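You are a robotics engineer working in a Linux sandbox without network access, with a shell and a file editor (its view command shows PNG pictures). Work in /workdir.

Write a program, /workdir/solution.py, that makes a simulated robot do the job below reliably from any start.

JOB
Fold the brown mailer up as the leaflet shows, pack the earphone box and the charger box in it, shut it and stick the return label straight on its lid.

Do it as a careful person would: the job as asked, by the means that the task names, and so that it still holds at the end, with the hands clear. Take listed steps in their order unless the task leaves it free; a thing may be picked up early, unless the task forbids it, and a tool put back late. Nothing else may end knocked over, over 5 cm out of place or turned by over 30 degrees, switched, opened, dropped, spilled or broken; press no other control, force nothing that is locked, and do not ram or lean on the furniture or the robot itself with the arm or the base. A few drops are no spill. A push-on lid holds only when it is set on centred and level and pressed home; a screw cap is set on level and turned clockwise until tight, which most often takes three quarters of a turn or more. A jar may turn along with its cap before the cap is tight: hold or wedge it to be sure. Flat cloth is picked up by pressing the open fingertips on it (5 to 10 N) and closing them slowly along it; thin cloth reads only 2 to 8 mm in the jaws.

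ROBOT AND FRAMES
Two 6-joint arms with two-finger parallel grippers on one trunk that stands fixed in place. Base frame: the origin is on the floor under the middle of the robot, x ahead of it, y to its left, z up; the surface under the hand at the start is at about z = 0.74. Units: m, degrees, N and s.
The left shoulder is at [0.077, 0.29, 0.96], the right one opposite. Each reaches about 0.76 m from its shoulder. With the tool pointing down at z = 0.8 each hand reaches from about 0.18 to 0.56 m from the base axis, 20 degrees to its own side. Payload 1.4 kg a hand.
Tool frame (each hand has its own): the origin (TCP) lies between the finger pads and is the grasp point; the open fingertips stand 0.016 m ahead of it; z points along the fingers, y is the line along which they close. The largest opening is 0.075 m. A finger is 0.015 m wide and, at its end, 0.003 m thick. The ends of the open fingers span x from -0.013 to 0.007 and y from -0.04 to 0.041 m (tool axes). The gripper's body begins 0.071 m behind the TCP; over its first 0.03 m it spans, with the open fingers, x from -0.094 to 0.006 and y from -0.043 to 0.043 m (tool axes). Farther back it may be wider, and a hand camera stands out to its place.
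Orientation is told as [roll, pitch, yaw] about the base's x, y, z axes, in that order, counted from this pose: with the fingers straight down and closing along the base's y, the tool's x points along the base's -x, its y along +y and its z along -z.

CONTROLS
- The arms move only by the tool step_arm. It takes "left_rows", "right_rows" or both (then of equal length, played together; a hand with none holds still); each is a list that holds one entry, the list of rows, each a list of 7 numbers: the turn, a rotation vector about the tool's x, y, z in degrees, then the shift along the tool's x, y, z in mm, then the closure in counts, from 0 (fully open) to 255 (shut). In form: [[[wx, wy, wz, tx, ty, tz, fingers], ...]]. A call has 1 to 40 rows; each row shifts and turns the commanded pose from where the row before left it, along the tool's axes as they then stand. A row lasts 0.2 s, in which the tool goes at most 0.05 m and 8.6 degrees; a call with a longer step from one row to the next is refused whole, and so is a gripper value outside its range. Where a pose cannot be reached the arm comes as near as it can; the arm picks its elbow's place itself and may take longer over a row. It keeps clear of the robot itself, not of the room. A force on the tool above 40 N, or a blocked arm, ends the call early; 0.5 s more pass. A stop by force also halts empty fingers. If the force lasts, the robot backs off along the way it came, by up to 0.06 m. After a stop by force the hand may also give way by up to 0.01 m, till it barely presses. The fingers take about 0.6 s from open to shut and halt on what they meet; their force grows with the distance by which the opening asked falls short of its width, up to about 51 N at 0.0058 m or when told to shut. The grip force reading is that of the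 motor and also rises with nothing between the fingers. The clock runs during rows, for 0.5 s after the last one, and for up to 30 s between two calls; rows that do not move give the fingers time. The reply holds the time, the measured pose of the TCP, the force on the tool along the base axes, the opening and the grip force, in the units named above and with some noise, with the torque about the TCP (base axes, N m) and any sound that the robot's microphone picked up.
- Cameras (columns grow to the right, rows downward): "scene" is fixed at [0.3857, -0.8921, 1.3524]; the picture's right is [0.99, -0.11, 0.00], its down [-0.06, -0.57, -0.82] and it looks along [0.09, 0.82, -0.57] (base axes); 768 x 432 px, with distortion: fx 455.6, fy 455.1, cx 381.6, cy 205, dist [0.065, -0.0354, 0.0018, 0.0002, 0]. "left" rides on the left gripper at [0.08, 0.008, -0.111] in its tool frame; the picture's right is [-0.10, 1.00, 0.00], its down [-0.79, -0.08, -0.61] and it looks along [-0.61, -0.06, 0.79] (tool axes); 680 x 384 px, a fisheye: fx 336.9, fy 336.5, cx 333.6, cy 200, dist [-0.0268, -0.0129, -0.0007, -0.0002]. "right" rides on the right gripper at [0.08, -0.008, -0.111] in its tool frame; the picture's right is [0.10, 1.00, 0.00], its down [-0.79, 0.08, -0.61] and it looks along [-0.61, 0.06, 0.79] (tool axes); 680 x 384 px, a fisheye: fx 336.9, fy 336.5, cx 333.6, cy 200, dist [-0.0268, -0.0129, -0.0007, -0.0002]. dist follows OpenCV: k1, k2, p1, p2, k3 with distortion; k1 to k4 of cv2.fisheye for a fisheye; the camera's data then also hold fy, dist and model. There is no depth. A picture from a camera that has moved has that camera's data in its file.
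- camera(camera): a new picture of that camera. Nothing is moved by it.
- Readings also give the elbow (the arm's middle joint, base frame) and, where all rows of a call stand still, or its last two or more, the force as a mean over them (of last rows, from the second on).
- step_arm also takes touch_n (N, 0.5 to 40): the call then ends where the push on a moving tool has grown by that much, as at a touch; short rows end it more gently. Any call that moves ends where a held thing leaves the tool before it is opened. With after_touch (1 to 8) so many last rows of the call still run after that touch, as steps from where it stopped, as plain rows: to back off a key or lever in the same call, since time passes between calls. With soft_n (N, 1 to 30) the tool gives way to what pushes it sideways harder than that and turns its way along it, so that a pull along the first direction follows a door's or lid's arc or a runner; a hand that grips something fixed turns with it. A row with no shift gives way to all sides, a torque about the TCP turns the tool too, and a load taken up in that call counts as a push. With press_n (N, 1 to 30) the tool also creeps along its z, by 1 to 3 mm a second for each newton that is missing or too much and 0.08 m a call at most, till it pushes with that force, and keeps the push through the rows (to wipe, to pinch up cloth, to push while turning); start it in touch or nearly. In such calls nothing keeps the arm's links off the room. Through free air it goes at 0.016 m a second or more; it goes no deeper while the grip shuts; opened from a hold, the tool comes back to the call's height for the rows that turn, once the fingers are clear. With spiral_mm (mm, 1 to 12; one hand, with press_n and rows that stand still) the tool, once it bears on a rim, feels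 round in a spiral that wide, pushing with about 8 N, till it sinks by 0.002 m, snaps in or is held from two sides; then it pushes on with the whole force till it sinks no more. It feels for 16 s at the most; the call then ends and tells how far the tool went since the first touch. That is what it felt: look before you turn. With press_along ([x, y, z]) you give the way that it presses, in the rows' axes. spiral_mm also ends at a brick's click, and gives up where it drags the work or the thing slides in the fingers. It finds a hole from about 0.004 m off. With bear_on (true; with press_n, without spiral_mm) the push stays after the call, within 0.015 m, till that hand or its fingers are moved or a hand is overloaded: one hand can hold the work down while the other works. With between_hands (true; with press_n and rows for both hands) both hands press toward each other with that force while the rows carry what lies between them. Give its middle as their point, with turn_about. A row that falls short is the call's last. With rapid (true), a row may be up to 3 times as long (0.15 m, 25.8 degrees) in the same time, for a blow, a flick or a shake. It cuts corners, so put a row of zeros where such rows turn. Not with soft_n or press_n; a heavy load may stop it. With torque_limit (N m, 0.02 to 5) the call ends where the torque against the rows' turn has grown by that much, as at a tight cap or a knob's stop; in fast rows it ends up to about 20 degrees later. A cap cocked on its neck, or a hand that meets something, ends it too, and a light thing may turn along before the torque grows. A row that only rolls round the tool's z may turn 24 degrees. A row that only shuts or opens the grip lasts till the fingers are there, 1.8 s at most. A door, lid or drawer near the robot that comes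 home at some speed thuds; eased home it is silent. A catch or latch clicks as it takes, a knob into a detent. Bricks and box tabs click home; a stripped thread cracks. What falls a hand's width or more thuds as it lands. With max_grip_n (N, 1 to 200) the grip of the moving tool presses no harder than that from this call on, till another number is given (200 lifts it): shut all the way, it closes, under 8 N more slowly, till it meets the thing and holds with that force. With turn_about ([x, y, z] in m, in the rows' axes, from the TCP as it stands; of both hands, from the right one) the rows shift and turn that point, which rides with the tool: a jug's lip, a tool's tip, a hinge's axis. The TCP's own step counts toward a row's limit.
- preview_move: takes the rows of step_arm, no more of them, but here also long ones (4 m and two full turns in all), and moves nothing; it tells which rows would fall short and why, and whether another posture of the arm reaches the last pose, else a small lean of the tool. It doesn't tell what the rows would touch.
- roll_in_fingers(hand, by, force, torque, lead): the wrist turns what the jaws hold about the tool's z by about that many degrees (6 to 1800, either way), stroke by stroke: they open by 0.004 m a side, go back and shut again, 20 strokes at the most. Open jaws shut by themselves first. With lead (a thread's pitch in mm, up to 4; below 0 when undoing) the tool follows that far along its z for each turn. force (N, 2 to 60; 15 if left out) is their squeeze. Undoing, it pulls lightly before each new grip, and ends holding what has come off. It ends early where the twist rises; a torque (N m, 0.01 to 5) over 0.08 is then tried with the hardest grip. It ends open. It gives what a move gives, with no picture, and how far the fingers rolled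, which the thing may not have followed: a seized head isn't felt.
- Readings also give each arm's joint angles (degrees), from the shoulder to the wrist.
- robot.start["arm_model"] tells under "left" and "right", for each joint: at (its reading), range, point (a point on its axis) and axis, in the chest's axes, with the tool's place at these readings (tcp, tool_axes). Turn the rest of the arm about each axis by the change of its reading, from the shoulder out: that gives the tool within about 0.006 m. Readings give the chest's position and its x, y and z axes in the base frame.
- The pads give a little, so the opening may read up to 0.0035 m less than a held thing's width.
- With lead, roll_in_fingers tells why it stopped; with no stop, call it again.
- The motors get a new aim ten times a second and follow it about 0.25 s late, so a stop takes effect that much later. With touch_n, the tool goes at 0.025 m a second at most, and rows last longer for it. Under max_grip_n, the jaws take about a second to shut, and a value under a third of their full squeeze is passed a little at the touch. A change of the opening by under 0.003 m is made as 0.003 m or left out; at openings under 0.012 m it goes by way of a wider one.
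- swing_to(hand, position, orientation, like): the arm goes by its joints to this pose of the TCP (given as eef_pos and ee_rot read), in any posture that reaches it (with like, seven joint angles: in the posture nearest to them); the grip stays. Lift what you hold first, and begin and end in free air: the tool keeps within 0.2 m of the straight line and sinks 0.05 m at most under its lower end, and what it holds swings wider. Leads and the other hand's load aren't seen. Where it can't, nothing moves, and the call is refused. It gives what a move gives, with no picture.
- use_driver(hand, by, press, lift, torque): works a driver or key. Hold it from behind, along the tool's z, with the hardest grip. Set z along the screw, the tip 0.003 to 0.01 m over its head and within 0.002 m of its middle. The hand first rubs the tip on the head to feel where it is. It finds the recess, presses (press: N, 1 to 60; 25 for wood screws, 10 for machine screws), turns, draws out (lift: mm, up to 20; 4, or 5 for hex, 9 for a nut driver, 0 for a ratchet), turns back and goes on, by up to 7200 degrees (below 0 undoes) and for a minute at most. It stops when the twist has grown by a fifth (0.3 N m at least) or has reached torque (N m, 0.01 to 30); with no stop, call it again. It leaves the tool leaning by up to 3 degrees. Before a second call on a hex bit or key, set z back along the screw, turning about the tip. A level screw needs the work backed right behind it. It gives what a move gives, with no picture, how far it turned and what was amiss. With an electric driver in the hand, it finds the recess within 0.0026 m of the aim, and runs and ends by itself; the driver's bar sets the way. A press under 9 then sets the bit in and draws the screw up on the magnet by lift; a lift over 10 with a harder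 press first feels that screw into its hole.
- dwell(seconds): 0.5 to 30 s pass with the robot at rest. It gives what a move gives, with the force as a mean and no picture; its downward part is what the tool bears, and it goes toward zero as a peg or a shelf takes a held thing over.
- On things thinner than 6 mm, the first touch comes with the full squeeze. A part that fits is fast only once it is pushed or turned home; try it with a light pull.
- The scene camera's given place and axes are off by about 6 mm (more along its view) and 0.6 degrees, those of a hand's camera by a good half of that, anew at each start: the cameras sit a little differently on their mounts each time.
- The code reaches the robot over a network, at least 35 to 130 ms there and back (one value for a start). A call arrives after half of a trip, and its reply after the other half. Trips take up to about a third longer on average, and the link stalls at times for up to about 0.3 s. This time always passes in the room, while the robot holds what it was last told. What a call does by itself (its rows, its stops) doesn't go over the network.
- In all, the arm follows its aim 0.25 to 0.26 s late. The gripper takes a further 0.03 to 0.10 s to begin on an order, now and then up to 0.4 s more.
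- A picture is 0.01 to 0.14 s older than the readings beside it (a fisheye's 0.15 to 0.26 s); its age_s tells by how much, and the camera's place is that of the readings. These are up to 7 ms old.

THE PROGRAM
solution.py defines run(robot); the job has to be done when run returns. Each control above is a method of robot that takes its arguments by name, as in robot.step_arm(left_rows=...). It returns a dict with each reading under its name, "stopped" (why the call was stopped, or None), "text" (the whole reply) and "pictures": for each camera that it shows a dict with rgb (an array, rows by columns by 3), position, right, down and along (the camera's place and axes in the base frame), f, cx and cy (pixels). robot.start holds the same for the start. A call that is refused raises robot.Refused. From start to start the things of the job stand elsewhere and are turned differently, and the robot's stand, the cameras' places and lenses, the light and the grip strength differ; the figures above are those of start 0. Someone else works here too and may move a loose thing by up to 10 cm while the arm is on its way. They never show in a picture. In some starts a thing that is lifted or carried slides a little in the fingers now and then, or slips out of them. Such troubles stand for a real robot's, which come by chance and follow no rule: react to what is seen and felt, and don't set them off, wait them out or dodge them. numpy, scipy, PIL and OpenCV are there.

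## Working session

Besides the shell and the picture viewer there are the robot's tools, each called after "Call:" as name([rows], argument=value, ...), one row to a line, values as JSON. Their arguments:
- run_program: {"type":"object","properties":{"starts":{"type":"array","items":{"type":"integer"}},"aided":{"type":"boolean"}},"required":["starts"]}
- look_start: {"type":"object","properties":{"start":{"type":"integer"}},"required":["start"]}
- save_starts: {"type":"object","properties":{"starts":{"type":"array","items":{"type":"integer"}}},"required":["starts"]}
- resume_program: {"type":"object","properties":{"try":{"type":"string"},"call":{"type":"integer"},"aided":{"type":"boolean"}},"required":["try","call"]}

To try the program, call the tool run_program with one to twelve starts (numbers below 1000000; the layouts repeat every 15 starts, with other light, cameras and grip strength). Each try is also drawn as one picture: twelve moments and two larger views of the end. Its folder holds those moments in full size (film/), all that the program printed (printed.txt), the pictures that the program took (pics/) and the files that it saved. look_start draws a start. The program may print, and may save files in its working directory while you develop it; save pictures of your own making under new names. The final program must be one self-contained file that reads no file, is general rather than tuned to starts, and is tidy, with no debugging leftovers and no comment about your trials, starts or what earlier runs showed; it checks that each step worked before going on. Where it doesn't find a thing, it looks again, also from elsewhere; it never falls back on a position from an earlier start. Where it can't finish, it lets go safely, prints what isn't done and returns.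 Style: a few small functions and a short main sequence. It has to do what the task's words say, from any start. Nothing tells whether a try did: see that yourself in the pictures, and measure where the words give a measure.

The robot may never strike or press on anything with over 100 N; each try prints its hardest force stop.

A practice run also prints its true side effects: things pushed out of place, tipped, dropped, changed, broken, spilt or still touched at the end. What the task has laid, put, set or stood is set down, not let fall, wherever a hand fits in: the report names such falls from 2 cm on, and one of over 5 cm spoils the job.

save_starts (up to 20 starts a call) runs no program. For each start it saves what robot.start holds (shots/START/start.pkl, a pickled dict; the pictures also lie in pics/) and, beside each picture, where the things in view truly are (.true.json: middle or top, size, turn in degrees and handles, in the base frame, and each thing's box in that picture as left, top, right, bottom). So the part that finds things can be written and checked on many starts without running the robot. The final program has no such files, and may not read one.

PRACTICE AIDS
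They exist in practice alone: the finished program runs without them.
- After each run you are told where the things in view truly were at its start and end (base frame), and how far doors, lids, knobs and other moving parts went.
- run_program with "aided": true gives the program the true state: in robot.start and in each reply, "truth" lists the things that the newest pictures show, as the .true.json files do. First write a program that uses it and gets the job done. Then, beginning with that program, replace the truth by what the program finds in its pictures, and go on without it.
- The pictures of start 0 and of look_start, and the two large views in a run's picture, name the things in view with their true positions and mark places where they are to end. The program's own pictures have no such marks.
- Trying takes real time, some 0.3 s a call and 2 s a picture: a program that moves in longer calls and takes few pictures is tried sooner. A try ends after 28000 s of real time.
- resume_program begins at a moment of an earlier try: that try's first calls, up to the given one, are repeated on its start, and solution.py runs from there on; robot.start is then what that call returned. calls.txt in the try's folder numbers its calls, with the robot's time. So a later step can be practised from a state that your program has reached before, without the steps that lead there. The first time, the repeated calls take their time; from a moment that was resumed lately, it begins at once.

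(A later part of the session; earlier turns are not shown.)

```bash
cd /workdir; ls; cat solution.py; cat ops.py
```

```text
__pycache__
clear.py
core.py
dev.py
ikt.py
job.py
model.py
mont.py
old
ops.py
p.sh
pics
runs
search.py
shots
solution.py
start0
state
t1.py
t2.py
top.py
tt.py
import sys; sys.path.insert(0,'/workdir')
from dev import *
from ops import *
def run(robot):
    s=begin(robot); L,R=s.left,s.right; s.quiet=True
    fold_walls(s)
    fold_ears(s,R)
    hold(s,R,150,0,14,yaw=90,pitch=30); let_go(s,L); s.go(L,L.at(150,0,100,90,30))
    s.look(L,{'back':6,'front':6})
    fold_ears(s,L); s.save('ears')
    s.go(L,L.home()); let_go(s,R,100); take_front(s,R); s.go(R,on_front(R,s.angles['front'],down=4),on_front(R,93,down=6),on_front(R,93,down=6),on_front(R,90)); s.go(R,on_front(R,90),on_front(R,90),on_front(R,90,up=80),R.at(190,20,170,90,50),grip=counts(44)); s.ang('free',('right','scene'),use=True); s.save('front')
    take_lid(s,R); s.ang('lid',('right','scene'),use=True)
    s.save('lid'); raise_side(s,L,R,on_lid(R,84,down=8)); s.go(R,on_lid(R,92,down=8)); s.save('over'); latch_side(s,L); s.save('side1')
from job import *


def hold(job, hand, x, y, force=18, look=True, **turned):
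    """Presses the card to the table with both open fingertips."""
    job.go(hand, hand.at(x, y, 70, **turned), grip=OPEN)
    if look: job.look(hand)
    job.go(hand, *[hand.at(x, y, z, push=(0, 0, -f), **turned)
                   for z, f in ((25, 0), (14, 0), (9, 0), (5, 0), (3, 1), (3, 2), (3, 4), (3, force))], speed=20)


def let_go(job, hand, rise=70):
    job.go(hand, hand.shifted(0, 0, 0), hand.shifted(0, 0, rise))


def pry(job, hand, edge, yaw, side, width, top=50, squeeze=15, press=22, pitch=0, torque=.33, gap=4, dip=3.5):
    """One fingertip stands at the crease, the other grips the cut edge; the hand tips over with the panel."""
    way = side * rz(yaw)[:, 0]

    def at(z=0, angle=0, span=width, down=0, twist=0, out=0):
        return hand.at(*((*edge, 3 + z) - way * (span - out)), yaw=yaw, pitch=pitch, lean=side * (dip - angle),
                       finger=-side * span / 2, push=(0, 0, -down), twist=np.cross(way, (0, 0, twist)))

    above = dict(span=75, out=gap)
    job.go(hand, hand.raised(at(45, **above), 60), at(45, **above), grip=OPEN)
    job.look(hand)
    job.go(hand, at(12, **above), at(12, **above))
    job.look(hand, reaches=(8, 5, 4, 4))
    job.go(hand, at(6, **above), at(2, **above), at(down=2, twist=-.07, **above), at(down=4, twist=-.2, **above))
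    job.tell(hand, 'edge', side * 37.5)
    job.go(hand, at(down=4, twist=-.2), at(down=4, twist=-.2), grip=counts(width), max_grip_n=200)
    job.go(hand, at(down=press, twist=-.2))
    job.tell(hand, 'edge', side * hand.opening * 500)
    job.go(hand, *[at(down=press, twist=-.2)] * 2, grip=SHUT, max_grip_n=squeeze)
    job.tell(hand, 'edge', side * hand.opening * 500)
    job.go(hand, *[at(0, a, down=press, twist=torque * min(1, a / 15)) for a in range(5, top + 1, 5)], spin=6)
    job.tell(hand, 'edge', side * hand.opening * 500); job.ang('top', (hand.side,))
    held = hand.opening / MM > width - 9; print('pry', hand.opening)
    job.go(hand, *[at(0, a, down=press, twist=torque * max(0, 1 - (top - a) / 25)) for a in range(top - 5, top - 26, -5)], spin=6)
    job.go(hand, at(0, top - 25, down=press / 2), grip=counts(width + 5))
    job.go(hand, at(0, top - 25), at(60, top - 30))
    job.ang('set', (hand.side,), use=True)
    return held


def wall_pusher(hand, wall):
    """Waypoints of a finger that hooks a wall (the back wall by a wing) and pushes it over the base."""
    def at(a, load=0., out=0., down=0):
        u, n = arc(a)
        if wall == 'back':
            way, rim, r, slope, bite = 1, 164, np.interp(a, [90, 110, 130], [144, 105, 57]), np.interp(a, [25, 90], [106, 90]), 3
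            x, turned = np.interp(a, [90, 115], [90, 45]), dict(pitch=slope - 90, lean=np.interp(a, [60, 120, 140], [28, 38, 25]))
        else:
            way, rim, r, slope, bite = -1, 67, np.interp(a, [15, 40, 85, 110], [54, 50, 50, 57]), 90, 4
            x, turned = -20, dict(yaw=90, pitch=15, finger=-37.5)
        tip = (56.5, 1.5) + rim * u - (rim - r) * arc(max(a, slope))[0] - np.interp(a, [40, 90], [0, 2]) * n + (out, 0)
        force = load * .26 / (r * MM) * n - np.interp(a, [45, 90], [bite, 0]) * u * (out == 0) - (0, down)
        return hand.at(x, way * tip[0], tip[1], push=(0, way * force[0], force[1]), **turned)
    return at


def fold_wall(job, hand, wall, gap, grip, beyond, rest):
    """Pushes a wall far over the base, so that it stands upright when it has sprung back."""
    at, first, last = wall_pusher(hand, wall), job.angles[wall], 146
    job.go(hand, hand.raised(at(first, out=gap), 50), at(first, out=gap), at(first, out=gap / 2), at(first), at(first), speed=25, grip=grip, max_grip_n=200)
    job.tell(hand, 'bite', -37.5 * (grip == OPEN))
    job.go(hand, *[at(a, min(1, (a - first) / (14 + .6 * first))) for a in np.arange(first + 4, last, 6)], at(last, 1), *[at(last, 1, down=10)] * 2, speed=20)
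    level = hand.tip()[2]
    for down in range(13, 32, 3):
        sunk = level - hand.tip()[2] - .3 * (down - 13)
        print('sunk', down, sunk, hand.force); job.ang('', ('left',))
        if sunk > beyond:
            break
        job.go(hand, *[at(last + sunk + 3, 1, down=down)] * 2)
    job.tell(hand, 'over', -37.5 * (grip == OPEN)); job.tell(job.left, 'held'); job.ang('', ('left', 'right', 'scene'))
    job.go(hand, *[at(a, min(1, (a - rest) / 20), out=.1) for a in np.linspace(last, rest, 8)], at(rest, out=12), hand.raised(at(rest, out=12), 60), speed=25)
    job.angles[wall] = rest


WIDE = dict(slide=(20, 5), reaches=(40, 30, 20, 12, 8, 5, 4, 4))


def slide(job, target, spots, force=7):
    """Presses a fingertip of each hand on the card at its spot and slides the mailer to the target."""
    hands = (job.left, job.right)
    spots = dict(zip(hands, np.c_[spots, (0, 0)] * MM))
    for h in hands:
        h.grip = SHUT
    job.move({h: [h.over(apply(job.box, spots[h]), z, (0, 0, -f)) for z, f in ((80, 0), (25, 0), (14, 0), (8, 0), (3, 1), (3, 4), (3, force))]
              for h in hands}, speed=40, spin=7, max_grip_n=200)
    for _ in range(3):
        start = job.box
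        if max(np.linalg.norm(apply(target, p) - apply(start, p)) for p in spots.values()) < 7 * MM:
            break
        held = {h: apply(inv(start) @ h.goal, (.0065, 0, .016)) for h in hands}
        paths = {h: [apply(blend(start, target, t), held[h]) for t in np.linspace(0, 1, 7)] for h in hands}
        job.move({h: [h.over(b, 3, .55 * force * unit(b - a + 1e-9) - (0, 0, force)) for a, b in zip(paths[h], paths[h][1:])]
                  + [h.over(paths[h][-1], 3, (0, 0, -force))] for h in hands}, speed=15)
        for h in hands: job.tell(h, 'there')
        job.place(blend(start, target, .85))
        job.look(job.right, **WIDE); job.ang()
    job.move({h: [h.shifted(0, 0, 0), h.shifted(0, 0, 80)] for h in hands})


def fold_walls(job):
    L, R = job.left, job.right
    job.go(R, R.home())
    hold(job, L, 205, 0, 26, yaw=90, pitch=35)
    any(pry(job, R, (45, -123), 90, -1, 66.5, top=53, dip=d) for d in (3.5, 5, 2))
    assert job.angles['front'] > 8
    fold_wall(job, R, 'front', 7, OPEN, 6.5, 88)
    job.angles.update({'right front ear': -30, 'left front ear': -30})
    any(pry(job, R, (111, 120.5), 90, 1, 64, top=53, dip=d) for d in (3.5, 5, 2))
    assert job.angles['back'] > 4
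    job.go(R, R.at(170, 100, 110), R.at(150, 220, 60, lean=28, pitch=15), grip=SHUT, max_grip_n=200)
    job.look(R, {'back': 8})
    fold_wall(job, R, 'back', 20, SHUT, 2, 82)
    job.go(R, R.at(220, 80, 200, lean=20), R.at(230, 0, 150, 75, 30), R.at(190, 0, 100, 90, 30))
    job.angles.update({'right back ear': -10, 'left back ear': -10})
    job.look(R, {'back': 6, 'lid': 3, 'front': 6, 'right front ear': 10}, **WIDE); job.ang('', ('left', 'right', 'scene'))
    job.save('walls')


EARS = {'front': ((-55, 75, 28, -16), (-25, 75, 28, -22), (-6, 75, 28, -26), (20, 75, 35, -24), (50, 75, 44, -16), (80, 60, 44, 16), (105, 60, 44, 18), (130, 60, 42, 24), (158, 60, 35, 24)),
        'back': ((-40, -20, -10, 48), (-10, -20, -10, 48), (20, -30, -10, 48), (50, -40, -8, 42), (80, -45, -5, 40), (105, -45, 0, 40), (130, -45, 6, 40), (158, -45, 8, 40))}


def fold_ear(job, hand, end):
    """Sweeps an ear round with a fingertip, low down so that its wall is hardly loaded."""
    way, table = (1 if end == 'back' else -1), np.array(EARS[end])

    def at(a, force=0., out=0, up=0):
        u, n = arc(a)
        x, y = 38 * u - 5 * n
        turned = [np.interp(a, table[:, 0], column) for column in table.T[1:]]
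        return hand.at(90 + x + out, way * (58.5 - y), 10 + up, *turned, push=(force * n[0], -way * force * n[1], 0))

    first, last = table[0, 0], table[-1, 0]
    side = 40 * (end == 'back')
    job.go(hand, at(first, out=10 + side, up=100), at(first, out=side, up=40), at(first), grip=SHUT, speed=35, spin=7)
    job.tell(hand, 'ear')
    job.go(hand, *[at(a, np.interp(a, [-15, 15], [0, 2])) for a in np.linspace(first, last, 15)], at(last, 2), spin=6)
    job.tell(hand, 'ear'); job.ang('', (hand.side,))
    job.go(hand, *[at(a, np.interp(a, [90, 158], [0, 1.8])) for a in (140, 120, 100, 80)], at(80, out=20, up=10), at(80, out=50, up=70), spin=7)
    job.angles[hand.side + ' ' + end + ' ear'] = 85
    job.ang('', (hand.side,))


def fold_ears(job, hand):
    fold_ear(job, hand, 'back')
    fold_ear(job, hand, 'front')
    job.go(hand, hand.at(150, 0, 100, 90, 30))
    job.look(hand, {'back': 6, 'front': 6, hand.side + ' back ear': 10, hand.side + ' front ear': 10}); job.ang()


def on_front(hand, wall=90, tilt=0, up=0, down=0):
    """The waypoint of a pinch on the front wall; the mailer may be tilted about the hand's own side."""
    box = hand.box @ pose(p=(0, 0, up * MM)) @ hinged(ry(-hand.sign * tilt), (-hand.sign * 95, 0, 0))
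    return hand.at(50, -56.5, 36, 90, 30, push=(0, 0, -down), box=box @ hinged(rx(90 - wall), (0, -56.5, 1.5)))


def take_front(job, hand):
    """Pinches the front wall from above."""
    job.go(hand, on_front(hand, 85, up=70), grip=counts(44), max_grip_n=200)
    job.look(hand, {'back': 8, 'front': 8})
    wall = job.angles['front']
    job.go(hand, on_front(hand, wall, up=40), on_front(hand, wall), on_front(hand, wall))
    job.go(hand, *[hand.stay()] * 4, grip=SHUT)
    job.tell(hand, 'pinch')


def on_lid(hand, wall=90, out=0, down=0, upright=False):
    """The waypoint of a pinch on the lid from the side."""
    y, z = (56.5, 1.5) + 134 * arc(wall)[0]
    return hand.at(77 + out, y, z + .3 * out, 90, 52, push=(0, 0, -down), roll=0 if upright else wall - 90)


def take_lid(job, hand):
    job.go(hand, on_lid(hand, job.angles['back'], 75, upright=True), grip=OPEN, max_grip_n=200)
    job.look(hand, {'back': 8, 'front': 8})
    wall = job.angles['back']
    job.go(hand, *[on_lid(hand, wall + 3, out, upright=True) for out in (65, 0)])
    job.go(hand, *[on_lid(hand, a) for a in np.linspace((wall + 84) / 2, 84, 5)], grip=SHUT)
    job.angles['back'] = 84
    job.tell(hand, 'pinch')


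def rising(hand, outer, bend, load=0., out=0, opening=0):
    """The waypoint of a finger that pushes on the inner wall, for these angles of the side's creases."""
    u, n = arc(outer + bend)
    x, z = (93.3, 1.5) + 70.4 * arc(outer)[0] + 67 * u - 22 * arc(max(outer + bend, 56))[0] - 1.5 * n + (out, 0)
    return hand.at(x, -6, z, 0, 35, 45, -3 - opening / 2, (load * n[0], 0, load * n[1]))


def astride(hand, z, opening, lean=0, inward=0., down=0.):
    """The waypoint of a hand whose outer fingertip lies on the upright side wall."""
    return hand.at(95, -6, z, 0, 35, lean, opening / 2, (-inward, 0, -down))


def tilted(hand, waypoint, tilt, up):
    """The waypoint of a hand that holds the mailer, tilted about the hand's own side and lifted."""
    return hand.box @ pose(p=(0, 0, up * MM)) @ hinged(ry(-hand.sign * tilt), (-hand.sign * 95, 0, 0)) @ inv(hand.box) @ waypoint[0], np.zeros(6)


def raise_side(job, hand, holder, pressed):
    """Lifts the mailer, sets its side down on a finger and pushes that side upright."""
    held = holder.stay()
    job.go(hand, hand.raised(rising(hand, 9, 11, out=35), 60), grip=SHUT)
    job.look(hand)
    job.move({hand: [rising(hand, 9, 11, out=35)], holder: [tilted(holder, held, 4, 52)]}, speed=15, spin=3)
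    job.ang('tilt', (hand.side, 'scene'))
    job.go(hand, rising(hand, 9, 11, out=10), rising(hand, 9, 11), rising(hand, 9, 11))
    job.tell(hand, 'hook', -3)
    job.move({hand: [rising(hand, 9, 11, f) for f in (0, 0, .5, 1, 1.5)], holder: [tilted(holder, held, t, 13 * t) for t in (3, 2, 1, 0)] + [pressed]})
    job.tell(hand, 'landed', -3); job.ang('', (hand.side,))
    job.go(hand, *[rising(hand, a, 18, 2.2) for a in (15, 24, 33, 42)], speed=20)
    job.tell(hand, 'half', -3); job.tell(holder); job.ang('', (hand.side,))
    job.go(hand, rising(hand, 46, 18, 2.3, opening=25), rising(hand, 50, 18, 2.3, opening=50), *[rising(hand, a, 18, 2.4, opening=64) for a in (55, 64, 73, 82, 90)], speed=20, grip=counts(64))
    job.tell(hand, 'up', -35); job.ang('', (hand.side,))
    job.go(hand, rising(hand, 91, 32, 3, opening=64), rising(hand, 91, 45, 3, opening=64), astride(hand, 55, 64, 45, 3, 1), speed=14)
    job.tell(hand, 'span', 32); job.ang('', (hand.side,))


def latch_side(job, hand):
    """Rolls the inner wall over the ears and squeezes the two layers until the tabs are home."""
    for z, opening, lean in ((55, 64, 30), (54, 64, 15), (50, 58, 4), (42, 50, 0), (36, 40, 0), (30, 28, 0), (28, 16, 0)):
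        job.go(hand, *[astride(hand, z, opening, lean, 1.5, 2.5)] * 2, grip=counts(opening))
        job.tell(hand, 'astride', opening / 2); job.ang('', (hand.side,))
    job.go(hand, *[astride(hand, 28, 10, down=2)] * 4, grip=SHUT, max_grip_n=40)
    job.tell(hand, 'squeeze', 5); job.ang('', (hand.side,))
    job.go(hand, *[astride(hand, 28, 10)] * 4, grip=counts(30))
    job.ang('', (hand.side, 'scene'), use=True)


def raise_back(job, hand, last=96):
    at, first = wall_pusher(hand, 'back'), job.angles['back']
    job.go(hand, hand.raised(at(first, out=25), 50), at(first, out=25), at(first, out=10), at(first), speed=25, grip=SHUT, max_grip_n=200)
    job.go(hand, *[at(a, .3) for a in np.linspace(first + 5, last, 6)], at(last, .3), speed=20)
    job.tell(hand, 'back'); job.ang('', (job.right.side, 'scene'))
    job.go(hand, at(85), at(75, out=15), hand.raised(at(75, out=15), 40), hand.at(230, 80, 150, 0, 20, 20))
    job.ang('', (job.right.side, 'scene'), use=True)


def raise_front(job, hand):
    at, first = wall_pusher(hand, 'front'), job.angles['front']
    job.go(hand, hand.raised(at(first, out=15), 50), at(first, out=15), at(first, out=5), speed=25, grip=OPEN, max_grip_n=200)
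    job.go(hand, *[at(a, .3, out=.1) for a in np.linspace(first, 95, 4)], at(95, .3, out=.1), speed=20)
    job.go(hand, at(88, out=.1), at(85, out=10), hand.raised(at(85, out=10), 70))
    job.ang('', (hand.side, 'scene'), use=True)
```

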